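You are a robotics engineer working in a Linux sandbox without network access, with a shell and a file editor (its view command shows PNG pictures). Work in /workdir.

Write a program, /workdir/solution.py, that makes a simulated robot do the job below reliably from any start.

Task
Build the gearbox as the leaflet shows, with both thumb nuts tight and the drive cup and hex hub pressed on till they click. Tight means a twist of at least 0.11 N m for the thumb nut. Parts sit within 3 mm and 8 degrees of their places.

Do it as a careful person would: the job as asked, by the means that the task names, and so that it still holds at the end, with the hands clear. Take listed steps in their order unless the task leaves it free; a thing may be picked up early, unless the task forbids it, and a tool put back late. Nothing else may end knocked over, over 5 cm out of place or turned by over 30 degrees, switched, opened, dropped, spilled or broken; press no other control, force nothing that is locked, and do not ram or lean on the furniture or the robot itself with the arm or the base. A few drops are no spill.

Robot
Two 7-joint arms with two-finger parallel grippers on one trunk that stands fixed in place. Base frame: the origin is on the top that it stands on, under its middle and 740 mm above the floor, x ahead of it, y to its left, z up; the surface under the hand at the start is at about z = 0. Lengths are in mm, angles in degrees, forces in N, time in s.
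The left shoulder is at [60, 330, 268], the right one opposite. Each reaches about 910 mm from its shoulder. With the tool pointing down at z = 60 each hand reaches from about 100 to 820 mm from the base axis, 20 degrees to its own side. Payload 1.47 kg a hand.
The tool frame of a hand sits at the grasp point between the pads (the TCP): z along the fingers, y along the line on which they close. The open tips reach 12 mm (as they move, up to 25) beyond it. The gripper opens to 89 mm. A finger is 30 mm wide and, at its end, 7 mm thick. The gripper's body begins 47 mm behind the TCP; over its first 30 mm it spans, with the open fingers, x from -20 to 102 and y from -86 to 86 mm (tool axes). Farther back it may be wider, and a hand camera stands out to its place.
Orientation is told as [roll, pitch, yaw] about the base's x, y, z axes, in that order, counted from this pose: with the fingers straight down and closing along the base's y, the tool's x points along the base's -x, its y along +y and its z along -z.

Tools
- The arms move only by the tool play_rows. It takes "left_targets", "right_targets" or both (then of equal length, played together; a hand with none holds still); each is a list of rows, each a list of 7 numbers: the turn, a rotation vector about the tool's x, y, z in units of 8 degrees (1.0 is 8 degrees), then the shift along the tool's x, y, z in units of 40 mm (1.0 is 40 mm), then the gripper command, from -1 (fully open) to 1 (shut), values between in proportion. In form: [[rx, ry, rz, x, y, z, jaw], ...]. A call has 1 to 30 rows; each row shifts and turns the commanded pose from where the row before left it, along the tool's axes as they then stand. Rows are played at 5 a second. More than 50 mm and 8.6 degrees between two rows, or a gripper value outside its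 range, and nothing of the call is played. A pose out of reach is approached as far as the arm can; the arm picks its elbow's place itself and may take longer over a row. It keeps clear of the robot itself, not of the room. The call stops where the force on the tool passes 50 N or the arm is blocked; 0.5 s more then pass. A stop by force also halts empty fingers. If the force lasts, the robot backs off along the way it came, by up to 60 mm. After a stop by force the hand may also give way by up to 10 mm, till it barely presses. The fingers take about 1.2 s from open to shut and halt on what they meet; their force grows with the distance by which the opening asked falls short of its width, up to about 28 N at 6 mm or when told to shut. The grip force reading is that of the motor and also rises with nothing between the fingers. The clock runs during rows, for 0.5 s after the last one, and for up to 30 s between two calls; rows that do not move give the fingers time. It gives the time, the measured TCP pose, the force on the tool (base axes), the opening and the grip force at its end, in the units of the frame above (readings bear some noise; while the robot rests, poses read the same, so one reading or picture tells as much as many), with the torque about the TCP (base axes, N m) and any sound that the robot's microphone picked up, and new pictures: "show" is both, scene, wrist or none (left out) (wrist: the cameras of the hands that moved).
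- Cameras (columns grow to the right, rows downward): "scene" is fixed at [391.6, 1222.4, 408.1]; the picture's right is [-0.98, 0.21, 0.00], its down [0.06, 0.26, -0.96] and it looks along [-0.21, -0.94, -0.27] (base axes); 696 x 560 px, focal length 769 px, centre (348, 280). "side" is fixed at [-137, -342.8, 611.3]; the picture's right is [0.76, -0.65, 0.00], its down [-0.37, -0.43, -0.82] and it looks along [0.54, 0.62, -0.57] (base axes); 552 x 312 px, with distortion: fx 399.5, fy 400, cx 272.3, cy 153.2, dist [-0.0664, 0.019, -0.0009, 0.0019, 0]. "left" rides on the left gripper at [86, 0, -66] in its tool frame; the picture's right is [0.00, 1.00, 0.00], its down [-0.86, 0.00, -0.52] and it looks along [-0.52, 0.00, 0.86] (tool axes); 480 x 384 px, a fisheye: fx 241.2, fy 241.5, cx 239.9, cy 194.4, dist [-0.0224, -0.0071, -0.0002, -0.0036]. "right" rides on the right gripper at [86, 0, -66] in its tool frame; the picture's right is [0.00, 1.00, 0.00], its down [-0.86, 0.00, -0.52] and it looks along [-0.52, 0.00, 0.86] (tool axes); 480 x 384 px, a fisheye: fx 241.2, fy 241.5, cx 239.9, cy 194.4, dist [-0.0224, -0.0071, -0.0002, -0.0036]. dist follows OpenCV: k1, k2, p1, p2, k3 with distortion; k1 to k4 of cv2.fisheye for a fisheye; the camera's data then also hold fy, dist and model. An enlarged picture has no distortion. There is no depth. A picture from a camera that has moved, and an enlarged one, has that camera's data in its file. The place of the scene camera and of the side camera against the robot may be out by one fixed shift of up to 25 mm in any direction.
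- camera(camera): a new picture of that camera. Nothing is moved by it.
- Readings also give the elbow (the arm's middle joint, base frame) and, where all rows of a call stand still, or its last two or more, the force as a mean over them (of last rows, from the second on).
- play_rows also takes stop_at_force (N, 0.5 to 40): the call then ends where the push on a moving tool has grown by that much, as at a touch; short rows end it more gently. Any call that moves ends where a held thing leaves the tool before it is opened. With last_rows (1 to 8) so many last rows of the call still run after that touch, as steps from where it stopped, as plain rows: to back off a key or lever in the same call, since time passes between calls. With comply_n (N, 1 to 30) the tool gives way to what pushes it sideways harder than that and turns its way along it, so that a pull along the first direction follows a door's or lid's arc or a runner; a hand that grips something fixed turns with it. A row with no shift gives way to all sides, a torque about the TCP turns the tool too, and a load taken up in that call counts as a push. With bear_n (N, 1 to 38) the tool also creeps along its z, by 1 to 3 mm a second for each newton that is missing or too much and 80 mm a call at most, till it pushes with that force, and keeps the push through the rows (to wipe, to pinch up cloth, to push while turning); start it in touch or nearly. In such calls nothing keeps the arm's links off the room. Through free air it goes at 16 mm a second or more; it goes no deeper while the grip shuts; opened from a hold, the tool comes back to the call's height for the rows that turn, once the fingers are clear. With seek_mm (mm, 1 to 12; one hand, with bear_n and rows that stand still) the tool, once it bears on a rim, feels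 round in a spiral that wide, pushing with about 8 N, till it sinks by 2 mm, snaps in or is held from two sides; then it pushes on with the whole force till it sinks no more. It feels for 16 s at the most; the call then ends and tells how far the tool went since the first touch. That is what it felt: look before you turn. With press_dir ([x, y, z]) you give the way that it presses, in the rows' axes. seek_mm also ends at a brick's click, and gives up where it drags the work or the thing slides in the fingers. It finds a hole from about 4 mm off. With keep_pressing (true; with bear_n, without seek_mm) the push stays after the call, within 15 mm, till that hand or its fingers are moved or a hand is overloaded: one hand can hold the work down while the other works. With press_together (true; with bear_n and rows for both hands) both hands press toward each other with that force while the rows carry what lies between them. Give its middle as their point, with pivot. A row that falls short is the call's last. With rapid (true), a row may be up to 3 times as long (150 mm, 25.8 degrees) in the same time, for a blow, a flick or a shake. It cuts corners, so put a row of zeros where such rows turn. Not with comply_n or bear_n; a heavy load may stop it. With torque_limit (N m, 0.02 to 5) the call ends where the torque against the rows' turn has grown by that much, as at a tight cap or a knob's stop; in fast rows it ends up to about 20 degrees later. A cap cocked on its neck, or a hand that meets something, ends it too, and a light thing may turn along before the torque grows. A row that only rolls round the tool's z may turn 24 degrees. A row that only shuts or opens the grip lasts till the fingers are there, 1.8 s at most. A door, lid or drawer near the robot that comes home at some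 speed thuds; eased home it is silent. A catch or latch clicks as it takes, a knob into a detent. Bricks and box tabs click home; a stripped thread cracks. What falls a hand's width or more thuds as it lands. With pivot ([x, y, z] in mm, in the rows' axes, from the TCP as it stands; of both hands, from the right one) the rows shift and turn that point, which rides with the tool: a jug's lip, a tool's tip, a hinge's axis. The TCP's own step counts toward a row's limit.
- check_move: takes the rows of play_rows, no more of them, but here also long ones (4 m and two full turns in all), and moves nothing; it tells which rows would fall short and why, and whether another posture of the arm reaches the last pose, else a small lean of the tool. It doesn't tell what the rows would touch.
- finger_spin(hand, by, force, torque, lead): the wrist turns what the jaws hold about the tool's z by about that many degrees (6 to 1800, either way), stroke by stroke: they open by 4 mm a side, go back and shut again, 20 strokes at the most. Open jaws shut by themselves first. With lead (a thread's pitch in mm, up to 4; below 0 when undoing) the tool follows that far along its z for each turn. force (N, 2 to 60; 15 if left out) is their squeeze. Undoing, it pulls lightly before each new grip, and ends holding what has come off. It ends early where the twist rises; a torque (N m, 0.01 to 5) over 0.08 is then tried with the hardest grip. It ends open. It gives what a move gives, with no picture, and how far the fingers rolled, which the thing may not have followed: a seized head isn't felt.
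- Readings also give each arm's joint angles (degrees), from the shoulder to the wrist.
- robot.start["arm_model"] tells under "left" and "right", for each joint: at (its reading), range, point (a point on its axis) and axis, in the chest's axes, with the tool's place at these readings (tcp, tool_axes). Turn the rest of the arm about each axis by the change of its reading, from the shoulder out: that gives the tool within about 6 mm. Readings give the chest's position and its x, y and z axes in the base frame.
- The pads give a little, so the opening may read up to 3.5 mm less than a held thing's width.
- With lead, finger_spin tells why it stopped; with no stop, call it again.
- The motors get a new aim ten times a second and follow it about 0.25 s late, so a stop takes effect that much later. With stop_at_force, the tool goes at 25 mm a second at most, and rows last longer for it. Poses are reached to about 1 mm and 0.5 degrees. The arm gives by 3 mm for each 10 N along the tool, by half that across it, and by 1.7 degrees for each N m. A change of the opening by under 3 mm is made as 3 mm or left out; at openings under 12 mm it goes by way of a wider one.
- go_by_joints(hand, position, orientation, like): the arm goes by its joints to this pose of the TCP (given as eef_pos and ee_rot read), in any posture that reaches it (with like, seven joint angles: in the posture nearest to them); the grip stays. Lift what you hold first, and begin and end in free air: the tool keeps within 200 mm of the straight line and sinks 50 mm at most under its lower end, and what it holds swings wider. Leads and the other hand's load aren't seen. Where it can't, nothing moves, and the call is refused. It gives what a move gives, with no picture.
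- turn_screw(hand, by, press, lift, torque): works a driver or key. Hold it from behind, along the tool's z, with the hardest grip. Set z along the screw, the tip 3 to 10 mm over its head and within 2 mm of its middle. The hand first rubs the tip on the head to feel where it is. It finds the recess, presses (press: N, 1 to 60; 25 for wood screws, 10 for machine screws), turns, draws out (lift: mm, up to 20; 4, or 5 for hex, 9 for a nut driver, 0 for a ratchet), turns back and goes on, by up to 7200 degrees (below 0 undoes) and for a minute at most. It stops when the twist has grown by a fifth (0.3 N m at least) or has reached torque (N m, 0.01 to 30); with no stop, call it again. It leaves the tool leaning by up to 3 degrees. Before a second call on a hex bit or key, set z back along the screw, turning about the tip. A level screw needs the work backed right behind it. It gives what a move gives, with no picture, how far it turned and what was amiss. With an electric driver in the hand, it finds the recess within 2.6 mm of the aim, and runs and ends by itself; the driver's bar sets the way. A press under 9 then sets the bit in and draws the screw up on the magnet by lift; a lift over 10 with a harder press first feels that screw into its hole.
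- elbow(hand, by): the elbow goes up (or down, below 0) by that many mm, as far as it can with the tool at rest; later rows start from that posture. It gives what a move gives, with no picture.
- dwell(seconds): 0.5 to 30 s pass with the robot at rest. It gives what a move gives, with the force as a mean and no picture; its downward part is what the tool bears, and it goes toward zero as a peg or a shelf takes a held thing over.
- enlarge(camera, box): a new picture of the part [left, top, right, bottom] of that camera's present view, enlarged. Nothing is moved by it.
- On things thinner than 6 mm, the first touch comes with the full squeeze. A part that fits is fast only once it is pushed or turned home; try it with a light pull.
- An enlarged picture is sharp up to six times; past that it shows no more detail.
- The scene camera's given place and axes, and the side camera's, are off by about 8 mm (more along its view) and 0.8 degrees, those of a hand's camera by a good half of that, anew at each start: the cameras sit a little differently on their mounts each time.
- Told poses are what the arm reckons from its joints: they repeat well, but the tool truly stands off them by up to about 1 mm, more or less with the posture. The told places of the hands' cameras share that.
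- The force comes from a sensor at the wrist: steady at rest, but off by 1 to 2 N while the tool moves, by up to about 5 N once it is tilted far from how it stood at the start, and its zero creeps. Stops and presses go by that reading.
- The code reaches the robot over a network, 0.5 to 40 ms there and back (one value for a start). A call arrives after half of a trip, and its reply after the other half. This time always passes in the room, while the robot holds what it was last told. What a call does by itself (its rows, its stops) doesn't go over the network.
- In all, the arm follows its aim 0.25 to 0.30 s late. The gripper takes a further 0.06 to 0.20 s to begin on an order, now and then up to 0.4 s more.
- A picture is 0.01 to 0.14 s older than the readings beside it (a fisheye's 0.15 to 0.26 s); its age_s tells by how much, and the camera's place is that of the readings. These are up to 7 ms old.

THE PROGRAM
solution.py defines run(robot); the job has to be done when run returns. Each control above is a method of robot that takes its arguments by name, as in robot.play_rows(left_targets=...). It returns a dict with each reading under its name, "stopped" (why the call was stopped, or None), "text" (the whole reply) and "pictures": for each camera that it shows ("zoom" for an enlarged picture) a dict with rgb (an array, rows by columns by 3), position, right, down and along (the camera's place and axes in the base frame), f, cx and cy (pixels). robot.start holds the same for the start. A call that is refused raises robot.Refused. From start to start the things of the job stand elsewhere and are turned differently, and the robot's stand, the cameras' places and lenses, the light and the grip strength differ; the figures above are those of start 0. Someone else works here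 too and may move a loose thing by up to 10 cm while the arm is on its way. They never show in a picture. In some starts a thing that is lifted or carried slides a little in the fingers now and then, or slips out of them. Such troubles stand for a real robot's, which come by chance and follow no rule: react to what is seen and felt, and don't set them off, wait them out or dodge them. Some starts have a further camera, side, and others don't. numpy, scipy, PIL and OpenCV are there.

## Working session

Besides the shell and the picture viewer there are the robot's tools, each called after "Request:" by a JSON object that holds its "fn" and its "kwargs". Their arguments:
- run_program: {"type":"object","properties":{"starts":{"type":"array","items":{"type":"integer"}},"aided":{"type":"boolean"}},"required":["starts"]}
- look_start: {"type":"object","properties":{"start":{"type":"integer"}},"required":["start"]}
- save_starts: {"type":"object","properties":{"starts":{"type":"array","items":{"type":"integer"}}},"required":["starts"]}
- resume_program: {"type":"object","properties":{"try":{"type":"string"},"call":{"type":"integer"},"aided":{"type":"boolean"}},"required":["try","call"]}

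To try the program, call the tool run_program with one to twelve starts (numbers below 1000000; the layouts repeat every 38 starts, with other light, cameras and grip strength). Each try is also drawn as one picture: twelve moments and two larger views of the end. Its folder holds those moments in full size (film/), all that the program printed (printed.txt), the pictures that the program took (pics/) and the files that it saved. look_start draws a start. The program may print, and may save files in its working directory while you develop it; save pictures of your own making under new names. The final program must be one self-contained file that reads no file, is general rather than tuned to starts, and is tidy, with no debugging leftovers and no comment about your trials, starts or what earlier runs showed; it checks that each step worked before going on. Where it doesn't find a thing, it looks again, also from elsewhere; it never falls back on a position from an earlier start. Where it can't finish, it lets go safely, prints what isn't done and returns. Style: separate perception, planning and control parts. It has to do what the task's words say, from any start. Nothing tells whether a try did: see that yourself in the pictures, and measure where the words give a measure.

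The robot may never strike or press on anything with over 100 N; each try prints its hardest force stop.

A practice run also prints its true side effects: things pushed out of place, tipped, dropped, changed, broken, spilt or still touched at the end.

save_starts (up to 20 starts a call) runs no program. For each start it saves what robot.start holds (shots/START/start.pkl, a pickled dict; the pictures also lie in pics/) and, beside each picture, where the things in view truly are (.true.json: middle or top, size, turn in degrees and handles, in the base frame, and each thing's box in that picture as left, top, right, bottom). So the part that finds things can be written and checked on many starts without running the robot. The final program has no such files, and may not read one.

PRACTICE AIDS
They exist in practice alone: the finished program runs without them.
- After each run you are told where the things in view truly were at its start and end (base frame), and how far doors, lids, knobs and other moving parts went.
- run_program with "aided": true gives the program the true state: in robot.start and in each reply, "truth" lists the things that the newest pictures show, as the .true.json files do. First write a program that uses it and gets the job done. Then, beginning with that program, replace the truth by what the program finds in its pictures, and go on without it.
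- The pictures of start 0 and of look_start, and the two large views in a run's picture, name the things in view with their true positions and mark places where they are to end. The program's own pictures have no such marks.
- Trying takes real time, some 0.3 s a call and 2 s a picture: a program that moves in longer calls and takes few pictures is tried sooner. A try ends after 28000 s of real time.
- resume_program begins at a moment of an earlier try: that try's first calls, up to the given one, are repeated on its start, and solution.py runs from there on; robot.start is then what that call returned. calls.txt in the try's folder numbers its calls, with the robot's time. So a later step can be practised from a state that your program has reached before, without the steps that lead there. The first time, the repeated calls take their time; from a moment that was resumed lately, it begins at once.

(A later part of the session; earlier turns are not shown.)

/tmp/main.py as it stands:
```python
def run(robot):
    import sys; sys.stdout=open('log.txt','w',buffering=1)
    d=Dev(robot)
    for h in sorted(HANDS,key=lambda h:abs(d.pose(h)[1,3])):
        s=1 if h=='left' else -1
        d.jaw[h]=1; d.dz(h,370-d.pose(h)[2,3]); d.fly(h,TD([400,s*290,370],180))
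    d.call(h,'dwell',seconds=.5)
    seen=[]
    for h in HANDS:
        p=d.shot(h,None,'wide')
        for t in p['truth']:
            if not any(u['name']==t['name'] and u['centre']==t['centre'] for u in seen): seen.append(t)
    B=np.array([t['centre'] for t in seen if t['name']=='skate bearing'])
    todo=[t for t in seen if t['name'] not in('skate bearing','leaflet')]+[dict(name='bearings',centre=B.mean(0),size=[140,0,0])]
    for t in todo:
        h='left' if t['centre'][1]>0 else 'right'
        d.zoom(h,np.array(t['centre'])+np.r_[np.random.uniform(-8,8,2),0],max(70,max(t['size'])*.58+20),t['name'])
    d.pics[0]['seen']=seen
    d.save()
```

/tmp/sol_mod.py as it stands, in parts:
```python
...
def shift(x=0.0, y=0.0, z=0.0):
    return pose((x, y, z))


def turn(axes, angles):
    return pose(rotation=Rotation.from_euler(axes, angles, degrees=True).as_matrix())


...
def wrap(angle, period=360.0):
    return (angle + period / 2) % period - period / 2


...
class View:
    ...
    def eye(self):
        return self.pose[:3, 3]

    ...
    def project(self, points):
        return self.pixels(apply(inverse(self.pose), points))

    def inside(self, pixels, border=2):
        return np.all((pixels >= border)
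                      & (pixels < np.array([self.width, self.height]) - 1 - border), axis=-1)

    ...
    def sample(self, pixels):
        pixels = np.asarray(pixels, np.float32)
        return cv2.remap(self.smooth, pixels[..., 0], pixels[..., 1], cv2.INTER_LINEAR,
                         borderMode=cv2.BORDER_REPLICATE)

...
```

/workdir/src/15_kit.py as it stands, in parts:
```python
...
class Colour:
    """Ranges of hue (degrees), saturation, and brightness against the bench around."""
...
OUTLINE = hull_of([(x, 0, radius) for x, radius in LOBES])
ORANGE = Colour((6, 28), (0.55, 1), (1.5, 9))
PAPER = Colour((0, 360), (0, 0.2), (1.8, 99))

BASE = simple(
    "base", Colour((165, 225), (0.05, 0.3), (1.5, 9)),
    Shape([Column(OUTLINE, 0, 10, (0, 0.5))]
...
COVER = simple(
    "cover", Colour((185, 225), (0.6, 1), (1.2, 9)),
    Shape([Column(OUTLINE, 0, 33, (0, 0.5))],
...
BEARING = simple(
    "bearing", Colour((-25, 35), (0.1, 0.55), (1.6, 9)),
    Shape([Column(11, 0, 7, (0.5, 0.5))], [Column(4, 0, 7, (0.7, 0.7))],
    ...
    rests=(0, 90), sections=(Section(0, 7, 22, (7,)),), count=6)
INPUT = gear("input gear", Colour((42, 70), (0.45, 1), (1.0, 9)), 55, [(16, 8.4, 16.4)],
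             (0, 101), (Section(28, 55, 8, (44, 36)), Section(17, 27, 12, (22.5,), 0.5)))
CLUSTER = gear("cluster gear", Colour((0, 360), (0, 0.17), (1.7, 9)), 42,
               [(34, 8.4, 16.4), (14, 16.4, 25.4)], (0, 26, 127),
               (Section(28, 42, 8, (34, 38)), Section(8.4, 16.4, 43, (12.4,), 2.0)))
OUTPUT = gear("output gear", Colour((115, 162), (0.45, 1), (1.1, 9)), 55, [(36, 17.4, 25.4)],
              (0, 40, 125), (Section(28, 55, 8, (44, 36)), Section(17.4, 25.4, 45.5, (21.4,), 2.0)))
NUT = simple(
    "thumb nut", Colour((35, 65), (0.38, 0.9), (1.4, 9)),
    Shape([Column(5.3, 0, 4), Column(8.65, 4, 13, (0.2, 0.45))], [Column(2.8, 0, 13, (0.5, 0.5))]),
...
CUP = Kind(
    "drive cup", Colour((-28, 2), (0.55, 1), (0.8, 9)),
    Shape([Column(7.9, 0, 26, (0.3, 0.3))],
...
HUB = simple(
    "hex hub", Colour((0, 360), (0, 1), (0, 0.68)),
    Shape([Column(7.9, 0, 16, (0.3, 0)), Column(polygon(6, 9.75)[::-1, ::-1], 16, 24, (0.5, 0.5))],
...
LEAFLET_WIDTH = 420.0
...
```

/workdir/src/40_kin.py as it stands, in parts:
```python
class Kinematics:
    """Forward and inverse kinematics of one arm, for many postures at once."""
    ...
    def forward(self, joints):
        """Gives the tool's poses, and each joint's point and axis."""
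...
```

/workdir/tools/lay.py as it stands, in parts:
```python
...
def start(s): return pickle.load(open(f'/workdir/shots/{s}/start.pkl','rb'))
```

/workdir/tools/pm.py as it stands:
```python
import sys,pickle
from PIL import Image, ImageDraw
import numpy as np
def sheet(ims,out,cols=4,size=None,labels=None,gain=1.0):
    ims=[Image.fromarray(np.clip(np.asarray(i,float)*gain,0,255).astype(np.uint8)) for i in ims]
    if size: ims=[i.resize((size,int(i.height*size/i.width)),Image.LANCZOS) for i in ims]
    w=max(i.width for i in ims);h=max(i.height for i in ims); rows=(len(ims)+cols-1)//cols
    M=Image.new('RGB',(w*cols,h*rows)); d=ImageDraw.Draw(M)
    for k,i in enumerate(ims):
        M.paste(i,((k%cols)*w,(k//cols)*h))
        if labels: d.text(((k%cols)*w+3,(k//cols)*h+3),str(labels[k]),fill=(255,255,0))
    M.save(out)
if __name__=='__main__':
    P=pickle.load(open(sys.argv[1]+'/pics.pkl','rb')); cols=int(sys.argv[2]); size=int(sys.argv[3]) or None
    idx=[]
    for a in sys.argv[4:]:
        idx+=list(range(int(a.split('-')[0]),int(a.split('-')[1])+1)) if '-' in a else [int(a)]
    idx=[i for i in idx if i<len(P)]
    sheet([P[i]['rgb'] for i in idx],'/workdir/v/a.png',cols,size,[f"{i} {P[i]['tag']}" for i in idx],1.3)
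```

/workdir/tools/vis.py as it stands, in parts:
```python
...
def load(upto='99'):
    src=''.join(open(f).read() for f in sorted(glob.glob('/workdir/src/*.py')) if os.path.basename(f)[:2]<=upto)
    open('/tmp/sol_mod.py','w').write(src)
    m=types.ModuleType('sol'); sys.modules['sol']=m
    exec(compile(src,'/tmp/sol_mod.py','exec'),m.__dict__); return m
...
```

View /workdir/v/a.png

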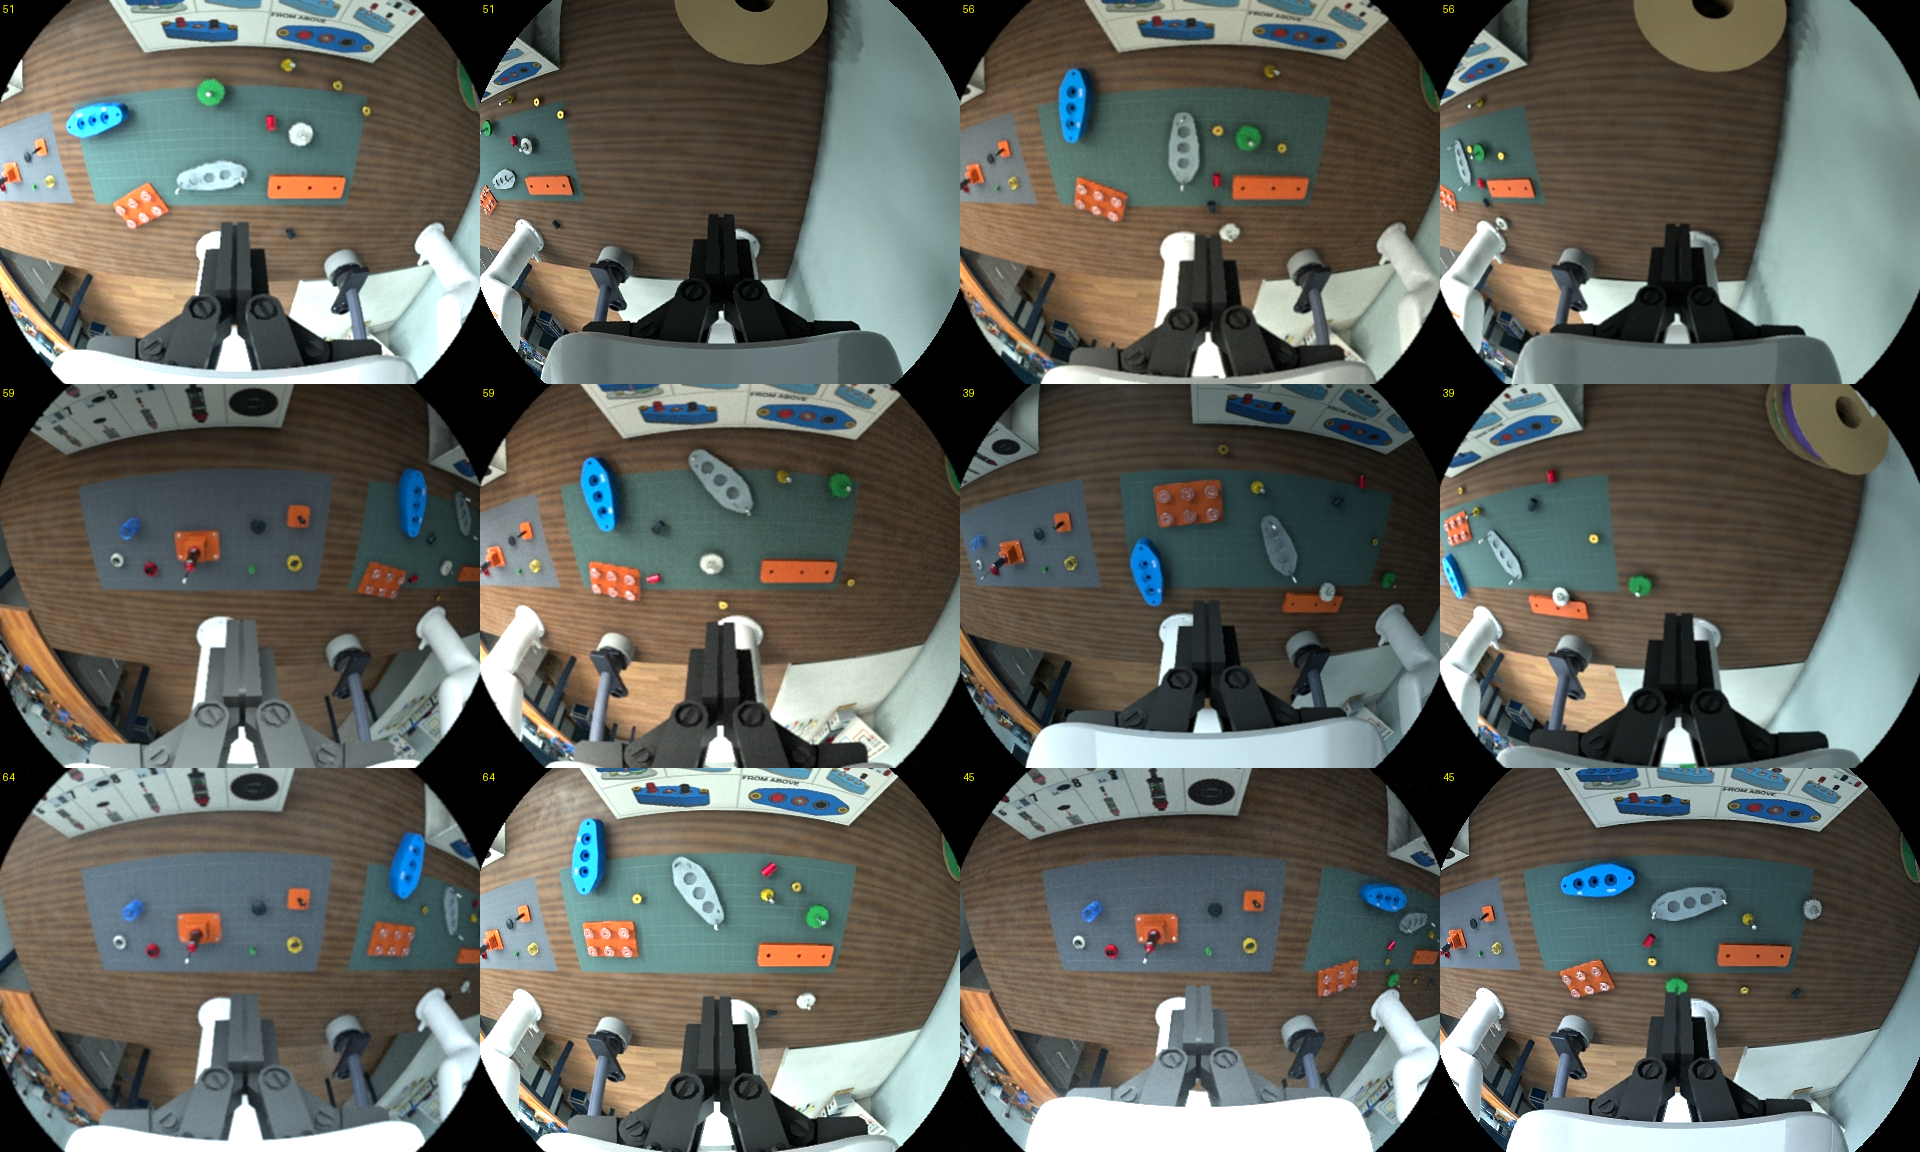

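```bash
cd /workdir && cat tools/lib0.py tools/lib1.py tools/exp_main.py tools/b.sh; ls runs; cat runs/018*/calls.txt | cut -c1-200 | tail -5
```

```text
import time, pickle, os
MOUNT=pose([86.3,0,-65.7],np.array([[0,1,0],[-.85584,0,-.51725],[-.51725,0,.85584]]).T)
def TD(p,yaw=0,tilt=0,roll=0): return pose(p)@turn('z',yaw)@turn('y',-tilt)@turn('x',roll)@TOOL_DOWN
class Dev:
    def __init__(s,robot):
        s.robot=robot; s.r=robot.start; s.pics=[]; s.cmd={h:s.pose(h) for h in HANDS}
        s.jaw={h:(1 if s.r[h+'_grasp_force']>10 else float(np.clip(1-2*s.r[h+'_grip_width']/88.8,-1,1))) for h in HANDS}
        am=robot.start.get('arm_model') or pickle.load(open('/workdir/shots/9/start.pkl','rb'))['arm_model']
        s.K={h:Kinematics(am[h],np.array([0,0,268.])) for h in HANDS}
    def pose(s,h): return tool_pose(s.r[h+'_eef_pos'],s.r[h+'_ee_rot'])
    def rows(s,h,T1,step=40,astep=8):
        T=s.cmd[h]; rv=six_of(inverse(T)@T1)[3:]; d=T1[:3,3]-T[:3,3]
        n=int(max(1,np.ceil(np.linalg.norm(d)/step),np.ceil(np.linalg.norm(rv)/astep)))
        out=[];Rk=T[:3,:3]
        for k in range(n):
            out.append(list(rv/n/8)+list(Rk.T@d/n/40)+[s.jaw[h]])
            Rk=Rk@Rotation.from_rotvec(rv/n,degrees=True).as_matrix()
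        return [[float(x) for x in r] for r in out]
    def call(s,h,name,**k):
        t=time.time(); s.r=getattr(s.robot,name)(**k); s.show(h,name,time.time()-t); return s.r
    def play(s,h,rows,**k): return s.call(h,'play_rows',**{h+'_targets':rows},**k)
    def show(s,h,name,dt=0):
        r=s.r
        print(f" {name[:6]} t={r['time_s']} ({dt:.1f})",h[0],r[h+'_eef_pos'],r[h+'_ee_rot'],'F',r.get(h+'_mean force',r[h+'_force']),'T',r[h+'_ft_torque'],'w',r[h+'_grip_width'],r[h+'_grasp_force'],'q',[round(x) for x in r[h+'_joint angles']] if name=='go_by_joints' else '','STOP:'+r['stopped'] if r['stopped'] else '',[l for l in r['text'].split('\n') if not l.startswith(('left_','right_','time_s','chest','head')) and 'joints allow' not in l] or '')
    def go(s,h,T,step=40,astep=8,still=0,**k):
        rows=s.rows(h,T,step,astep)+[[0]*6+[s.jaw[h]]]*still
        while rows:
            r=s.play(h,rows[:30],**k); rows=rows[30:]
            if r['stopped']: break
        s.cmd[h]=T
        if r['stopped'] or 'out of reach' in r['text']: s.sync(h)
        return r
    def dz(s,h,z,**k): return s.go(h,shift(z=z)@s.cmd[h],**k)
    def sync(s,h):
        s.call(h,'dwell',seconds=0.5); s.cmd[h]=s.pose(h)
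    def ik(s,h,T):
        best=None
        for sw in (0,30,-30,60,-60):
            q,ok=s.K[h].solve(T[None],s.K[h].seeds(T[None],sw))
            if ok[0] and s.K[h].slack(q)[0]>12: return q[0]
    def fly(s,h,T):
        q=s.ik(h,T)
        if q is None: print('NO IK'); return False
        try: s.call(h,'go_by_joints',hand=h,position=[float(x) for x in T[:3,3]],orientation=[float(x) for x in orientation_of(T)],like=[float(x) for x in q])
        except s.robot.Refused as e: print('REFUSED',e); return False
        print('     want',T[:3,3].round(1),q.round()); s.cmd[h]=T; return True
    def grip(s,h,w,**k):
        s.jaw[h]=float(np.clip(1-2*w/88.8,-1,1)); return s.play(h,[[0,0,0,0,0,0,s.jaw[h]]],**k)
    def shot(s,h,box=None,tag=''):
        r=s.robot.camera(camera=h) if box is None else s.robot.enlarge(camera=h,box=[float(x) for x in box])
        p=list(r['pictures'].values())[0]; p=dict(p); p['tag']=tag; p['hand']=h; p['read']={k:v for k,v in s.r.items() if k not in('pictures',)}; p['truth']=r.get('truth')
        s.pics.append(p); print('  pic',len(s.pics)-1,tag,p['f']); return p
    def zoom(s,h,X,rad,tag=''):
        if h in HANDS:
            C=s.pose(h)@MOUNT; c=apply(inverse(C),X); r=np.hypot(*c[:2]); th=np.arctan2(r,c[2]); th*=1-.0224*th**2-.0071*th**4
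            u=np.array([239.9,194.4])+241.2*th*c[:2]/r; w=241.2*rad/np.linalg.norm(c); W,H=480,384; wy=w
        else:
            p=s.robot.start['pictures'][h]; v=np.array(X)-p['position']; c=np.array([v@p['right'],v@p['down'],v@p['along']]); u=np.array([p['cx'],p['cy']])+p['f']*c[:2]/c[2]; H,W=p['rgb'].shape[:2]; wy=p['f']*rad/c[2]; w=wy*W/H
        b=[max(0,u[0]-w),max(0,u[1]-wy),min(W,u[0]+w),min(H,u[1]+wy)]
        if b[2]-b[0]<8 or b[3]-b[1]<8: print('not in view',tag); return
        return s.shot(h,b,tag)
    def look(s,h,X,dist,yaw,tilt=0,off=8):
        T=TD([0,0,0],yaw,tilt); a=np.radians(31.1-off)
        T[:3,3]=np.array(X)-T[:3,:3]@([-np.sin(a)*dist,0,np.cos(a)*dist]+MOUNT[:3,3])
        ok=s.fly(h,T)
        if ok: s.call(h,'dwell',seconds=0.5)
        return ok
    def save(s): pickle.dump(s.pics,open('pics.pkl','wb'))
np.set_printoptions(suppress=True,precision=2,linewidth=200)
CORR={'right':nudge(np.array([2.92,1.57,3.46,-0.4146,-0.039,0.382])+np.r_[0,.34,-.56,0,0,0]),'left':np.eye(4)}
def upright(P): return pose(P[:3,3])@turn('z',heading(P[:3,0]))
class Ex(Dev):
    def meas(s,h,shape,guess,spread,tag='',frame=None,block=(),rad=None,reaches=(1.5,.8,.4,.2,.15),spins=(0,),view=None,centre=None):
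        if view is None:
            p=s.zoom(h,apply(guess,shape.middle) if centre is None else centre,rad or max(22,shape.size*1.15),tag); view=View(p,CORR[h])
        bl=fingers(s.pose(h),s.r[h+'_grip_width'])+list(block); t=time.time()
        f=max((fit_shape(shape,[view],guess@turn('z',a),spread,reaches,frame,bl) for a in spins),key=lambda f:f.score)
        print(f'   FIT {shape.name} {f.score:.2f} n={f.count}',six_of(f.pose),'moved',six_of(inverse(guess)@f.pose),round(time.time()-t,2))
        s.pics[-1].setdefault('fits',[]).append((shape.name,f.pose,view.pose,[(b.name,P) for b,P in bl])); s.view=view
        return f.pose
    def servo(s,h,T,n=3,tol=.15):
        for i in range(n):
            err=T@inverse(s.pose(h)); e=six_of(inverse(s.pose(h))@T); print('   err',e)
            if np.linalg.norm(e[:3])<tol and np.linalg.norm(e[3:])<.15: break
            s.go(h,err@s.cmd[h],still=2)
    def pick(s,h,shape,guess,yaw,tip,w,spins=(0,),at=(0,0),hover=22,spread=(2,2,.5,.2,.2,5)):
        s.grip(h,w+14); c=apply(guess,[*at,0]); top=guess[2,3]+shape.height
        s.fly(h,TD([*c[:2],max(top+hover+25,110)],yaw)); s.go(h,TD([*c[:2],top+hover+25],yaw),still=2)
        P=s.meas(h,shape,guess,spread,'pick',spins=spins,reaches=(2.5,1.5,.8,.4,.2,.15)); c=apply(P,[*at,0])
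        if shape is COVER: yaw=yaw+wrap(heading(P[:3,0])-yaw,180)
        s.go(h,TD([*c[:2],top+hover+25],yaw)); T=TD([*c[:2],P[2,3]+tip+tip_reach(w)],yaw)
        s.go(h,T,step=15,still=2); s.servo(h,T,2,.3)
        s.grip(h,0); s.held=inverse(s.pose(h))@P; s.shape=shape; s.w=w
        s.dz(h,max(30,95-tip),step=20)
    def hover(s,h,goal,z):
        return shift(z=z)@goal@inverse(s.held)
    def inhand(s,h,spins=(0,)):
        T=s.pose(h); P=s.meas(h,s.shape,T@s.held,(1,.5,1,.5,2,1),'held',frame=T@shift(z=20),spins=spins); s.held=inverse(T)@P
    def align(s,h,goal):
        """tool pose that puts held on goal with the least turn"""
        T=s.pose(h); P=T@s.held
        if s.shape is COVER: return goal@inverse(s.held)
        return pose(goal[:3,3],turn_onto(P[:3,2],goal[:3,2])@P[:3,:3])@inverse(s.held)
    def down(s,h,z,force=4,step=1.5): return s.go(h,shift(z=-z)@s.cmd[h],step=step,stop_at_force=force)
    def truth(s):
        r=s.robot.camera(camera='scene')
        for t in r.get('truth') or []:
            if t['name']!='leaflet': print('    T',t['name'],t['centre'],t['yaw'],t['tilt'],t['foot_top_z'],{k:v for k,v in t.items() if k not in('name','centre','yaw','tilt','foot_top_z','size','box')} or '')
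def run(robot):
    import sys; sys.stdout=open('log.txt','w',buffering=1)
    d=Ex(robot); h='right'
    try: job(d,h)
    finally: d.save()
def corner(P,yaw,tilt,w):
    T=TD([0,0,0],yaw,tilt); T[:3,3]=np.array(P)-T[:3,:3]@[12*np.sign(tilt),0,tip_reach(w)-4]; return T
def job(d,h):
    Cv=pose([228.1,-89.7,10.1])@turn('z',-170.7); z=47.6; l='left'
    d.grip(l,20); H=corner(apply(Cv,[STUDS[1],0,39]),100,-50,5)
    d.fly(l,shift(0,60,60)@H); d.go(l,shift(0,0,25)@H); d.go(l,H,step=5,stop_at_force=4); d.grip(l,0); d.zoom(l,apply(Cv,[STUDS[1],0,39]),40,'hold')
    Cv=d.meas(h,COVER,Cv,(1,1,.5,.2,.2,1),'cover',rad=55,centre=apply(Cv,[-40,0,33]))
    c=apply(Cv,[STUDS[0],0,0]); y0=330; N=11; A=23
    T=TD([*c[:2],z+8+24.9],y0)
    d.play(h,[[0,0,-141/6/8,0,0,0,d.jaw[h]]]*6); d.cmd[h]=d.cmd[h]@turn('z',-141)
    d.go(h,T,step=8,still=1); op=1-2*25/88.8
    for k in range(12):
        print('STROKE',k)
        r=d.play(h,[[0]*6+[1]]+[[0,0,A/8,0,0,A*.8/360/40,1]]*N,torque_limit=.06); d.jaw[h]=1
        if r['stopped']: break
        z-=N*A*.8/360
        r=d.play(h,[[0]*6+[op]]+[[0,0,-A/8,0,0,0,op]]*N)
    print('SEATED z',z); d.sync(h)
    for lim in (.03,.03,.03,.04,.05,.06,.06,.06):
        r=d.play(h,[[0,0,3/8,0,0,0,1]]*12,torque_limit=lim); d.sync(h)
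        if 'crack' in r['text']: break
    d.grip(h,25); d.sync(h); d.dz(h,25); d.grip(l,20); d.dz(l,40); d.fly(l,TD([400,270,300],180))
    back=wrap(d.r[h+'_ee_rot'][2]-189); n=int(abs(back)/22)+1; d.play(h,[[0,0,back/n/8,0,0,0,d.jaw[h]]]*n+[[0]*6+[d.jaw[h]]]*2); d.cmd[h]=d.cmd[h]@turn('z',back)
    Cv=d.meas(h,COVER,Cv,(1,1,.5,.2,.2,1),'cover',rad=55,centre=apply(Cv,[-40,0,33]))
    d.meas(h,NUT,Cv@shift(STUDS[0],0,33),(.3,.3,1,.3,.3,.1),'nut',view=d.view); d.dz(h,30)
    print('BEARINGS'); yaw=189
    for x,xy,top in zip(AXES,((301,124),(341,136),(353,95)),(50.5,37.5,50.5)):
        d.pick(h,BEARING,pose([*xy,13]),yaw-8,3,22); goal=shift(x,0,27)
        d.go(h,shift(z=55)@d.align(h,Cv@goal),step=40)
        if d.r[h+'_grip_width']<10: continue
        d.go(h,shift(z=36)@d.align(h,Cv@goal),step=25,still=2); d.inhand(h)
        Cv=d.meas(h,COVER,Cv,(1,1,.5,.2,.2,1),'cover',rad=55,centre=apply(Cv,[x*.5-20,0,33]),block=[(d.shape,d.pose(h)@d.held)])
        T=d.align(h,Cv@goal); d.go(h,shift(z=top-27+3)@T,step=10,still=1); d.down(h,top-27+4,5,2.5)
        print('   AT',six_of(inverse(Cv@goal)@d.pose(h)@d.held))
        d.grip(h,28); d.dz(h,60,step=20,still=1); d.zoom(h,(Cv@goal)[:3,3],50,'after')
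    print('HUB')
    P=np.array([[0.49,0.84,0.23,364.34],[0.1,0.22,-0.97,-80.95],[-0.87,0.5,0.03,8.0],[0,0,0,1]]); P[:3,:3]=Rotation.from_matrix(P[:3,:3]).as_matrix()
    ay=heading(P[:3,2]); d.grip(h,34); G=corner([*apply(P,[0,0,19])[:2],5.5],ay,-45,18)
    d.fly(h,shift(z=100)@G); d.go(h,shift(z=30)@G,still=2); P=d.meas(h,HUB,P,(1,1,.5,2,2,3),'hub')
    G=corner([*apply(P,[0,0,19])[:2],5.5],heading(P[:3,2]),-45,18); d.go(h,G,step=5,stop_at_force=4); d.grip(h,0); d.held=inverse(d.pose(h))@P; d.shape=HUB; d.w=18
    d.dz(h,100,still=2); d.inhand(h,spins=(0,15,30,45))
    goal=Cv@shift(AXES[2],0,50.5); T=goal@inverse(d.held); T=pose(goal[:3,3])@turn('z',80-heading(-T[:3,2]))@pose(-goal[:3,3])@T
    d.fly(h,shift(z=70)@T); d.go(h,shift(z=10)@T,still=2); d.inhand(h)
    Cv=d.meas(h,COVER,Cv,(1,1,.5,.2,.2,1),'cover',rad=60,centre=apply(Cv,[25,0,33]))
    goal=Cv@shift(AXES[2],0,50.5); T=d.align(h,goal); d.go(h,shift(z=3)@T,still=2); d.servo(h,shift(z=3)@T,1,.6); d.zoom(h,goal[:3,3],25,'over')
    for f in (3,6):
        d.down(h,18,f,1); print('   AT',six_of(inverse(goal)@d.pose(h)@d.held)); d.zoom(h,goal[:3,3],25,'on')
    d.grip(h,30); d.dz(h,35,still=1); d.zoom(h,goal[:3,3],35,'left'); d.truth()
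    d.dz(h,50); d.grip(h,0); d.fly(h,TD([*goal[:2,3],150],yaw)); d.go(h,TD([*goal[:2,3],60.5+24+24],yaw)); d.down(h,20,3,1.5)
    for f in (6,10,15,20,25,30,35):
        r=d.down(h,12,f,.6)
    d.dz(h,40,still=2); d.zoom(h,goal[:3,3],35,'pressed'); d.truth()
cd /workdir; cat old/src_ctx3/*.py tools/lib0.py tools/lib1.py /tmp/main.py > solution.py; python -c "import solution"; date
003_start0
004_start3
005_start9
006_start9
007_start9
008_start9
009_start9
010_start9
011_start0
011_start1
011_start12
011_start16
011_start2
011_start22
011_start25
011_start3
011_start31
011_start36
011_start37
011_start5
012_start9
013_start9
014_start9
015_start9
016_start9
017_start9
018_start9
019_start39
019_start42
019_start45
019_start49
019_start51
019_start56
019_start57
019_start59
019_start64
019_start65
019_start70
019_start73
231 289.6 s play_rows
232 291.4 s play_rows
233 291.4 s camera
234 293.2 s play_rows
235 293.2 s camera
```

```bash
cd /workdir && cat runs/018*/log.txt | cut -c1-260 | tail -48; cat /tmp/main.py | head -60
```

```text
    T skate bearing [341.0, 136.0, 17.0] -74.0 0 [13.0, 20.0] 
    T skate bearing [353.0, 95.0, 17.0] -74.0 0 [13.0, 20.0] 
    T input gear [259.0, -86.0, 33.0] -75.0 0 [5.0, 60.0] 
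    T cluster gear [229.0, -90.0, 26.0] -44.0 0 [5.0, 47.0] 
    T output gear [198.0, -96.0, 33.0] 8.0 0 [5.0, 60.0] 
    T gearbox cover [225.0, -91.0, 26.0] -171.0 0 [10.0, 43.0] 
    T thumb nut [288.0, -82.0, 49.0] 162.0 0 [43.0, 56.0] 
    T thumb nut [174.0, -298.0, 7.0] 23.0 0 [0.0, 13.0] 
    T drive cup [380.0, -44.0, 8.0] -11.0 90 [0.0, 16.0] 
    T hex hub [367.0, -92.0, 8.0] 14.0 88 [0.0, 17.0] 
    T bearing rack [333.0, 89.0, 9.0] -74.0 0 [0.0, 17.0] 
    T gear rack [245.0, -255.0, 6.0] -90.0 0 [0.0, 11.0] 
 play_r t=283.8 (4.0) r [287.8, -80.7, 74.9] [0.0, -0.1, -94.5] F [0.06, -0.13, 0.5] T [-0.07, -0.06, 0.06] w 17.2 27.5 q   
 play_r t=284.9 (3.8) r [287.8, -80.7, 74.9] [0.0, -0.1, -96.2] F [0.33, -0.22, 0.8] T [-0.03, 0.02, 0.06] w 17.2 28.1 q   
 play_r t=286.1 (4.1) r [287.8, -80.8, 74.9] [0.0, -0.1, -98.2] F [0.5, -0.11, 0.99] T [-0.05, 0.03, 0.07] w 17.2 27.8 q   
 play_r t=287.3 (5.1) r [287.9, -80.9, 74.9] [0.0, -0.1, -100.2] F [0.19, 0.06, 0.46] T [-0.08, 0.01, 0.06] w 17.2 27.8 q   
 play_r t=288.4 (5.4) r [288.0, -81.0, 74.9] [0.0, -0.1, -102.4] F [-0.25, -0.03, 0.35] T [-0.06, -0.06, 0.08] w 17.2 27.5 q   
 play_r t=289.6 (3.9) r [288.0, -81.1, 74.9] [0.0, -0.1, -104.3] F [-0.18, 0.19, 0.89] T [-0.1, -0.06, 0.08] w 17.2 27.9 q   
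 play_r t=291.4 (6.5) r [288.2, -80.8, 74.9] [0.2, -0.1, -124.3] F [2.03, -1.63, 0.42] T [-0.06, -0.06, 0.16] w 17.6 28.4 q   
    T gearbox base [225.0, -91.0, 27.0] -172.0 0 [0.0, 54.0] 
    T skate bearing [301.0, 124.0, 17.0] -74.0 0 [13.0, 20.0] 
    T skate bearing [341.0, 136.0, 17.0] -74.0 0 [13.0, 20.0] 
    T skate bearing [353.0, 95.0, 17.0] -74.0 0 [13.0, 20.0] 
    T input gear [259.0, -86.0, 33.0] -75.0 0 [5.0, 60.0] 
    T cluster gear [228.0, -91.0, 26.0] -45.0 0 [5.0, 47.0] 
    T output gear [197.0, -95.0, 33.0] 8.0 0 [5.0, 60.0] 
    T gearbox cover [225.0, -92.0, 26.0] -172.0 0 [10.0, 43.0] 
    T thumb nut [287.0, -82.0, 49.0] 136.0 0 [43.0, 56.0] 
    T thumb nut [174.0, -298.0, 7.0] 23.0 0 [0.0, 13.0] 
    T drive cup [380.0, -44.0, 8.0] -11.0 90 [0.0, 16.0] 
    T hex hub [367.0, -92.0, 8.0] 14.0 88 [0.0, 17.0] 
    T bearing rack [333.0, 89.0, 9.0] -74.0 0 [0.0, 17.0] 
    T gear rack [245.0, -255.0, 6.0] -90.0 0 [0.0, 11.0] 
 play_r t=293.2 (6.0) r [287.9, -80.7, 74.8] [0.1, 0.0, 175.7] F [0.1, -0.56, 1.0] T [-0.06, -0.03, 0.06] w 17.6 27.4 q   
    T gearbox base [225.0, -90.0, 27.0] -171.0 0 [0.0, 54.0] 
    T skate bearing [301.0, 124.0, 17.0] -74.0 0 [13.0, 20.0] 
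    T skate bearing [341.0, 136.0, 17.0] -74.0 0 [13.0, 20.0] 
    T skate bearing [353.0, 95.0, 17.0] -74.0 0 [13.0, 20.0] 
    T input gear [260.0, -85.0, 33.0] -74.0 0 [5.0, 60.0] 
    T cluster gear [229.0, -90.0, 26.0] -44.0 0 [5.0, 47.0] 
    T output gear [198.0, -95.0, 33.0] 9.0 0 [5.0, 60.0] 
    T gearbox cover [226.0, -91.0, 26.0] -171.0 0 [10.0, 43.0] 
    T thumb nut [288.0, -81.0, 49.0] 129.0 0 [43.0, 56.0] 
    T thumb nut [174.0, -298.0, 7.0] 23.0 0 [0.0, 13.0] 
    T drive cup [380.0, -44.0, 8.0] -11.0 90 [0.0, 16.0] 
    T hex hub [367.0, -92.0, 8.0] 14.0 88 [0.0, 17.0] 
    T bearing rack [333.0, 89.0, 9.0] -74.0 0 [0.0, 17.0] 
    T gear rack [245.0, -255.0, 6.0] -90.0 0 [0.0, 11.0] 
def run(robot):
    import sys; sys.stdout=open('log.txt','w',buffering=1)
    d=Dev(robot)
    for h in sorted(HANDS,key=lambda h:abs(d.pose(h)[1,3])):
        s=1 if h=='left' else -1
        d.jaw[h]=1; d.dz(h,370-d.pose(h)[2,3]); d.fly(h,TD([400,s*290,370],180))
    d.call(h,'dwell',seconds=.5)
    seen=[]
    for h in HANDS:
        p=d.shot(h,None,'wide')
        for t in p['truth']:
            if not any(u['name']==t['name'] and u['centre']==t['centre'] for u in seen): seen.append(t)
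    B=np.array([t['centre'] for t in seen if t['name']=='skate bearing'])
    todo=[t for t in seen if t['name'] not in('skate bearing','leaflet')]+[dict(name='bearings',centre=B.mean(0),size=[140,0,0])]
    for t in todo:
        h='left' if t['centre'][1]>0 else 'right'
        d.zoom(h,np.array(t['centre'])+np.r_[np.random.uniform(-8,8,2),0],max(70,max(t['size'])*.58+20),t['name'])
    d.pics[0]['seen']=seen
    d.save()
```

```bash
cd /workdir && cat > src/25_chart.py <<'E'
class Chart:
    """A wide picture laid flat on the bench, where things are spotted by their colour."""
    CELL = 2.0

    def __init__(self, view):
        self.eye = view.eye
        x, y = np.meshgrid(np.arange(-60, 660, self.CELL), self.eye[1] + np.arange(-520, 520, self.CELL),
                           indexing="ij")
        self.points = np.dstack([x, y, 0 * x])
        pixels = view.project(self.points)
        self.rgb = view.sample(pixels)
        self.seen = view.inside(pixels) & (np.linalg.norm(pixels - view.centre, axis=2) < view.focal[0])
        self.hue, self.saturation, _ = cv2.split(cv2.cvtColor(self.rgb / 255, cv2.COLOR_RGB2HSV))

    def likeness(self, colour, radius):
        def within(values, bounds, softness):
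            return np.clip(1 + np.minimum(values - bounds[0], bounds[1] - values) / softness, 0, 1)

        grey = self.rgb.mean(axis=2)
        around = cv2.medianBlur(grey.astype(np.uint8), 2 * int(np.clip(2.5 * radius, 14, 60)) + 1)
        middle = np.mean(colour.hue)
        return (self.seen * within(middle + wrap(self.hue - middle), colour.hue, 10)
                * within(self.saturation, colour.saturation, 0.1)
                * within(grey / (around + 0.5), colour.brightness, 0.25)).astype(np.float32)

    def spots(self, kind):
        """Points of the bench behind which a thing of this kind may show; the likeliest come first."""
        radius = max(solid.radius for solid in kind.plain.solids) / self.CELL
        likeness = self.likeness(kind.colour, radius)
        patch = (cv2.GaussianBlur(likeness, (0, 0), 0.55 * radius)
                 - cv2.GaussianBlur(likeness, (0, 0), 1.4 * radius))
        peaks = (patch == ndimage.maximum_filter(patch, int(2 * radius) + 1)) & (patch > 0.06)
        return self.points[peaks][np.argsort(-patch[peaks])]

    def leaflets(self):
        """The poses of the leaflets, from the straight edges at which they stand on the bench."""
        back = int(np.searchsorted(self.points[:, 0, 0], 400))
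        cool = np.log(self.rgb[back:, :, 1:].sum(axis=2) + 10)
        paper = ((cool[4:] - cool[:-4] > 0.35) & (self.saturation[back + 4:] < 0.3) & self.seen[back + 4:])
        paper = ndimage.binary_opening(paper, np.ones((1, 5)))
        columns = np.flatnonzero(paper.any(axis=0))
        front = self.points[back + 3 + paper.argmax(axis=0)[columns], columns, :2]
        poses = []
        while len(front) * self.CELL > 160:
            runs = []
            for slope in np.tan(np.radians(np.arange(-12, 12.5, 0.75))):
                offsets = front[:, 0] - slope * front[:, 1]
                near = np.abs(offsets - offsets[:, None]) < 3
                line = front[near[near.sum(axis=1).argmax()]]
                runs += np.split(line, np.flatnonzero(np.diff(line[:, 1]) > 150) + 1)
            edge = max(runs, key=len)
            if len(edge) * self.CELL < 160:
                break
            near, far = sorted(edge[[0, -1], 1], key=lambda y: abs(y - self.eye[1]))
            middle = near + np.sign(far - near) * max(LEAFLET_WIDTH, abs(far - near)) / 2
            slope, offset = np.polyfit(edge[:, 1], edge[:, 0], 1)
            poses.append(shift(offset + slope * middle, middle)
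                         @ turn("xz", (90, -np.degrees(np.arctan(slope)))))
            front = front[np.abs(front[:, 1] - middle) > LEAFLET_WIDTH / 2 + 10]
        return poses


def on_ray(eye, point, height):
    """Where the line of sight through a point passes this height."""
    return eye + (point - eye) * (height - eye[2]) / (point[2] - eye[2])


E
python - <<'E'
import re
p='/workdir/src/15_kit.py'; s=open(p).read()
s=s.replace('ORANGE = Colour((6, 28), (0.55, 1), (1.5, 9))\nPAPER = Colour((0, 360), (0, 0.2), (1.8, 99))','ORANGE = Colour((6, 28), (0.55, 1), (1.2, 9))')
s=s.replace('Colour((165, 225), (0.05, 0.3), (1.5, 9))','Colour((165, 225), (0.05, 0.3), (1.35, 9))')
s=s.replace('Colour((185, 225), (0.6, 1), (1.2, 9))','Colour((185, 225), (0.6, 1), (0.8, 9))')
s=s.replace('Colour((-25, 35), (0.1, 0.55), (1.6, 9))','Colour((-25, 35), (0.1, 0.55), (1.2, 9))')
s=s.replace('Colour((42, 70), (0.45, 1), (1.0, 9))','Colour((42, 70), (0.45, 1), (0.8, 9))')
s=s.replace('Colour((0, 360), (0, 0.17), (1.7, 9))','Colour((0, 360), (0, 0.17), (1.4, 9))')
s=s.replace('Colour((115, 162), (0.45, 1), (1.1, 9))','Colour((115, 162), (0.45, 1), (0.8, 9))')
s=s.replace('Colour((35, 65), (0.38, 0.9), (1.4, 9))','Colour((35, 65), (0.35, 0.9), (1.1, 9))')
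s=s.replace('Colour((-28, 2), (0.55, 1), (0.8, 9))','Colour((-28, 2), (0.55, 1), (0.5, 9))')
s=s.replace('Colour((0, 360), (0, 1), (0, 0.68))','Colour((0, 360), (0, 1), (0, 0.6))')
open(p,'w').write(s)
E
python tools/t_spot.py
```

```text
019_start39  base:0 cove:0 inpu:0 clus:1 outp:0 thum:0,2 driv:0 hex :30 bear:3,2,0,4,5,1 | [[((532.0), (90.0), 1), ((520.0), (826.0), 0)], [((532.0), (96.0), 1)]] []
019_start42  base:0 cove:0 inpu:0 clus:1 outp:0 thum:0,1 driv:2 hex :2 bear:5,4,3,0,1,2 | [[((517.0), (-15.0), 1), ((516.0), (732.0), 0)], [((530.0), (-9.0), 1)]] []
019_start45  base:3 cove:0 inpu:0 clus:0 outp:0 thum:2,0 driv:0 hex :15 bear:5,2,0,4,3,1 | [[((519.0), (438.0), 0)], [((510.0), (-349.0), 2)]] []
019_start49  base:1 cove:0 inpu:0 clus:0 outp:0 thum:0,1 driv:0 hex :3 bear:1,4,5,3,0,2 | [[((528.0), (435.0), 1)], [((505.0), (-388.0), -7)]] []
019_start51  base:0 cove:0 inpu:2 clus:0 outp:0 thum:2,0 driv:0 hex :4 bear:4,2,0,5,3,1 | [[((518.0), (246.0), -1)], [((523.0), (248.0), -1)]] []
019_start56  base:0 cove:0 inpu:2 clus:0 outp:0 thum:0,1 driv:1 hex :7 bear:3,4,5,2,1,0 | [[((523.0), (220.0), 2)], [((516.0), (224.0), 2)]] []
019_start57  base:0 cove:0 inpu:2 clus:0 outp:0 thum:0,2 driv:1 hex :53 bear:1,2,4,5,3,0 | [[((525.0), (629.0), 0), ((501.0), (-191.0), 2)], [((500.0), (-179.0), 2)]] []
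019_start59  base:0 cove:0 inpu:1 clus:0 outp:0 thum:1,2 driv:1 hex :11 bear:5,3,4,2,1,0 | [[((524.0), (437.0), 0)], [((524.0), (-337.0), 2)]] []
019_start64  base:0 cove:0 inpu:0 clus:0 outp:0 thum:0,1 driv:1 hex :7 bear:3,2,0,4,5,1 | [[((525.0), (432.0), 0)], [((527.0), (-321.0), 0)]] []
019_start65  base:0 cove:0 inpu:0 clus:0 outp:0 thum:0,1 driv:2 hex :10 bear:2,4,5,3,1,0 | [[((521.0), (431.0), 0)], [((516.0), (-360.0), -4)]] []
019_start70  base:0 cove:0 inpu:0 clus:0 outp:0 thum:1,0 driv:0 hex :0 bear:4,3,5,0,1,2 | [[((518.0), (2.0), 3), ((522.0), (735.0), 0)], [((520.0), (6.0), 4)]] []
019_start73  base:0 cove:0 inpu:0 clus:0 outp:0 thum:0,1 driv:0 hex :27 bear:5,1,3,2,4,0 | [[((494.0), (-2.0), 2), ((518.0), (734.0), 0)], [((495.0), (3.0), 2)]] []
/011_start0  base:1 cove:0 inpu:3 clus:0 outp:0 thum:2,1 driv:1 hex :35 bear:5,4,1,0,3,2 | [[((517.0), (226.0), 3)], [((519.0), (228.0), 3)]] [(522.0, 232.0, 3.0)]
/011_start1  base:1 cove:0 inpu:1 clus:0 outp:0 thum:0,2 driv:0 hex :19 bear:3,2,0,4,5,1 | [[((539.0), (85.0), 1)], [((534.0), (100.0), 1)]] []
011_start12  base:0 cove:0 inpu:2 clus:0 outp:0 thum:0,1 driv:1 hex :10 bear:2,5,4,0,1,5 | [[((512.0), (533.0), 1), ((526.0), (-228.0), 1)], [((524.0), (-237.0), 1)]] []
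011_start16  base:1 cove:0 inpu:0 clus:0 outp:0 thum:2,0 driv:1 hex :26 bear:5,4,3,2,1,0 | [[((514.0), (235.0), -2)], [((521.0), (256.0), -3)]] []
/011_start2  base:1 cove:0 inpu:2 clus:0 outp:0 thum:0,2 driv:0 hex :12 bear:2,4,1,5,0,3 | [[((513.0), (532.0), 0), ((494.0), (-274.0), 0)], [((500.0), (-264.0), 0)]] [(500.0, -270.0, 0.0)]
011_start22  base:X cove:0 inpu:1 clus:0 outp:0 thum:0,1 driv:0 hex :21 bear:4,3,2,5,1,0 | [[((522.0), (184.0), -1)], [((528.0), (188.0), -1)]] []
011_start25  base:0 cove:0 inpu:2 clus:0 outp:0 thum:0,0 driv:0 hex :4 bear:5,4,3,2,0,1 | [[((501.0), (66.0), -6), ((517.0), (739.0), 1)], [((503.0), (68.0), -6)]] []
/011_start3  base:1 cove:0 inpu:0 clus:0 outp:0 thum:0,1 driv:1 hex :30 bear:2,4,3,1,5,0 | [[((437.0), (28.0), -1), ((426.0), (730.0), 1)], [((428.0), (35.0), -1)]] [(433.0, 34.0, -1.0)]
011_start31  base:1 cove:0 inpu:1 clus:0 outp:0 thum:0,1 driv:1 hex :1 bear:4,2,5,3,0,1 | [[((522.0), (285.0), -2)], [((521.0), (298.0), -2)]] []
011_start36  base:1 cove:0 inpu:1 clus:0 outp:0 thum:1,0 driv:0 hex :5 bear:1,3,0,4,5,2 | [[((470.0), (578.0), 0), ((481.0), (-164.0), 0)], [((472.0), (-154.0), 0)]] [(483.0, -162.0, 0.0)]
011_start37  base:1 cove:0 inpu:1 clus:0 outp:0 thum:2,0 driv:0 hex :2 bear:3,4,5,2,1,0 | [[((452.0), (-82.0), 1), ((466.0), (692.0), 1)], [((451.0), (-80.0), 1)]] [(458.0, -81.0, 1.0)]
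/011_start5  base:1 cove:0 inpu:0 clus:0 outp:0 thum:0,1 driv:1 hex :8 bear:1,4,5,0,2,4 | [[((528.0), (538.0), 0), ((528.0), (-224.0), 0)], [((514.0), (-214.0), -1)]] [(523.0, -220.0, 0.0)]
```

```bash
cd /workdir && python - <<'E'
import sys; sys.path.insert(0,'/workdir/tools')
from vis import *; from lay import *
S=load('40'); np.set_printoptions(suppress=True,precision=2,linewidth=200)
st=start(0); print(st.keys()); print(st['chest position'])
for h in S.HANDS:
    K=S.Kinematics(st['arm_model'][h],np.array(st['chest position']))
    T,p,a=K.forward(st[h+'_joint angles']); print(p[0],a[0],(p[0,5]-p[0,3])@a[0,4],(p[0,3]-p[0,0])@a[0,2],K.sense)
p=st['pictures']['left']; print({k:v for k,v in p.items() if k!='rgb'})
E
cat tools/t_rec.py; grep -h -A3 "go_by" runs/019_start39/log.txt | head; grep -h "heard" runs/01[5-8]*/log.txt | cut -c1-300 | head -5; grep -h "STOP" runs/0*/log.txt | sed 's/.*STOP/STOP/' | cut -c1-200 | sed 's/[0-9.]\+/N/g' | sort | uniq -c
```

```text
dict_keys(['stopped', 'text', 'time_s', 'left_eef_pos', 'left_ee_rot', 'left_force', 'left_ft_torque', 'left_grip_width', 'left_grasp_force', 'left_joint angles', 'left_elbow', 'right_eef_pos', 'right_ee_rot', 'right_force', 'right_ft_torque', 'right_grip_width', 'right_grasp_force', 'right_joint angles', 'right_elbow', 'chest position', 'chest axes', 'pictures', 'arm_model'])
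[0.1, 0.0, 267.8]
[[ 60.1  330.   267.8 ]
 [ 60.1  330.   267.8 ]
 [ 56.95 259.7  552.22]
 [ 58.04 310.6  564.91]
 [ 66.41 654.56 494.47]
 [ 66.41 654.56 494.47]
 [ 68.34 730.37 397.4 ]] [[ 0.    0.   -1.  ]
 [-1.    0.05  0.  ]
 [ 0.01  0.24 -0.97]
 [-1.    0.02 -0.01]
 [-0.02 -0.91  0.41]
 [-1.    0.03  0.  ]
 [ 0.    0.    1.  ]] -342.5494181846887 -293.0844348662464 -1.0
[[  60.1  -330.    267.8 ]
 [  60.1  -330.    267.8 ]
 [ 108.9  -294.28  554.57]
 [ 146.67 -259.46  543.74]
 [ 405.33  -22.94  523.01]
 [ 405.33  -22.94  523.01]
 [ 461.22   28.76  426.09]] [[ 0.    0.    1.  ]
 [-0.59  0.81  0.  ]
 [ 0.17  0.12  0.98]
 [-0.67  0.74  0.02]
 [ 0.71  0.65 -0.28]
 [-0.68  0.73 -0.  ]
 [ 0.    0.   -1.  ]] 342.4436786329534 293.0099885373633 1.0
{'position': array([-17.8, 729.8, 314. ]), 'right': array([ 0.,  1., -0.]), 'down': array([ 0.86, -0.  ,  0.52]), 'along': array([ 0.52, -0.  , -0.86]), 'f': 241.2, 'cx': 239.9, 'cy': 194.4, 'fy': 241.5, 'dist': array([-0.02, -0.01, -0.  , -0.  ]), 'model': 'fisheye', 'age_s': 0.2}
import sys,time; sys.path.insert(0,'/workdir/tools')
from vis import *
S=load('20'); np.set_printoptions(suppress=True,precision=1,linewidth=200)
N={'gearbox base':S.BASE,'gearbox cover':S.COVER,'input gear':S.INPUT,'cluster gear':S.CLUSTER,'output gear':S.OUTPUT,'thumb nut':S.NUT,'drive cup':S.CUP,'hex hub':S.HUB,'bearings':S.BEARING_RACK}
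want=sys.argv[1].split(','); ims=[];lab=[]
for s in (sys.argv[2:] or (39,42,45,49,51,56,57,59,64,65,70,73)):
    P=pickle.load(open(f'/workdir/runs/019_start{s}/pics.pkl','rb')); seen=P[0]['seen']
    for p in P[2:]:
        if p['tag'] not in N or not any(w in p['tag'] for w in want): continue
        v=S.View(p); k=N[p['tag']]
        if k is S.BEARING_RACK: t=dict(centre=np.mean([u['centre'] for u in seen if u['name']=='skate bearing'],0),yaw=[u['yaw'] for u in seen if u['name']=='skate bearing'][0],tilt=0)
        else: t=min([u for u in seen if u['name']==p['tag']],key=lambda u:np.linalg.norm(v.project(u['centre'])-240))
        c=np.r_[t['centre'][:2],0]+[3,-2,0]; t0=time.time(); h=p['hand']
        bl=S.fingers(S.tool_pose(p['read'][h+'_eef_pos'],p['read'][h+'_ee_rot']),0)
        f=S.recognise(v,k,[k.resting(a,b,c) for a,b in S.orientations(k,k.rests)],20+k.plain.size/6,S.Doubt((4,4,4),(1.5,1.5,6)),bl)
        m=S.apply(f.pose,k.shape.middle); tilt=S.angle_between(f.pose[:3,2],S.UP); yaw=S.heading(f.pose[:3,2] if tilt>10 else f.pose[:3,0])
        print(s,f"{k.name:12s} {f.score:.2f} d",m-t['centre'],f"tilt {tilt:.0f}/{t['tilt']} yaw {yaw:.0f}/{t['yaw']} {time.time()-t0:.1f}s")
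        o=overlay(S,v,[(k.shape,f.pose)],2); u=(v.project(m)*2).astype(int); r=int(2*1.3*k.plain.size*v.scale_at(m)); o=np.pad(o,((r,r),(r,r),(0,0)))[u[1]:u[1]+2*r,u[0]:u[0]+2*r]; ims.append(o); lab.append(f'{s} {f.score:.2f}')
sheet(ims[:24],'/workdir/v/a.png',6 if len(ims)>12 else 4,300 if len(ims)>12 else 400,lab[:24])
 go_by_ t=4.8 (3.5) r [400.4, -290.2, 369.7] [0.0, 0.0, -180.0] F [-0.2, 0.1, 0.2] T [-0.01, -0.03, -0.01] w 0.0 17.9 q [6, -26, 0, 118, 0, 87, 6]  
     want [ 400. -290.  370.] [  7. -26.   0. 118.   0.  87.   7.]
 play_r t=6.1 (1.2) l [414.2, 356.8, 370.7] [0.1, -0.2, -0.1] F [-0.4, -0.5, -0.3] T [0.07, -0.04, 0.01] w 17.6 1.5 q   
 go_by_ t=9.9 (4.7) l [399.9, 290.3, 370.1] [0.1, 0.0, 179.8] F [-0.1, -0.2, -0.1] T [0.03, -0.03, 0.0] w 0.0 20.3 q [6, -26, 0, 118, 0, 87, 6]  
     want [400. 290. 370.] [  7. -26.   0. 118.   0.  87.   7.]
 dwell t=10.9 (0.9) l [399.9, 290.3, 370.2] [0.2, 0.0, 179.9] F [-0.08, -0.19, -0.1] T [0.03, -0.02, -0.01] w 0.0 19.8 q   
  pic 0 wide 241.2
 play_r t=350.1 (8.3) r [267.6, -83.5, 95.2] [-0.3, 0.2, -171.1] F [-0.51, -0.14, 7.08] T [-0.12, 0.05, 0.0] w 0.0 22.2 q   ['heard: snap']
      1 STOP:stopped (right hand): the held thing left the tool; the commanded pose is now the measured one ['stopped (right hand): the held thing left the tool; the commanded pose is now the measured one']
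     10 STOP:stopped in row N (right hand): the force on the tool changed by as much as was asked; the commanded pose now lies on the row's line, as far along as the tool got ["stopped in row N (right hand)
      9 STOP:stopped in row N (right hand): the force on the tool changed by as much as was asked; the commanded pose now lies on the row's line, as far along as the tool got ["stopped in row N (right hand): 
      1 STOP:stopped in row N (right hand): the force on the tool passed its limit at N N (the readings are from after the stop); the commanded pose is now the measured one ['stops so far: N, the hardest at
      2 STOP:stopped in row N (right hand): the held thing left the tool; the commanded pose is now the measured one ['stopped in row N (right hand): the held thing left the tool; the commanded pose is now th
      2 STOP:stopped in row N (right hand): the torque grew by the amount asked; the commanded pose is now the measured one ['stopped in row N (right hand): the torque grew by the amount asked; the commande
      5 STOP:stopped in row N (right hand): the torque grew by the amount asked; the commanded pose is now the measured one ['stopped in row N (right hand): the torque grew by the amount asked; the commanded 
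```

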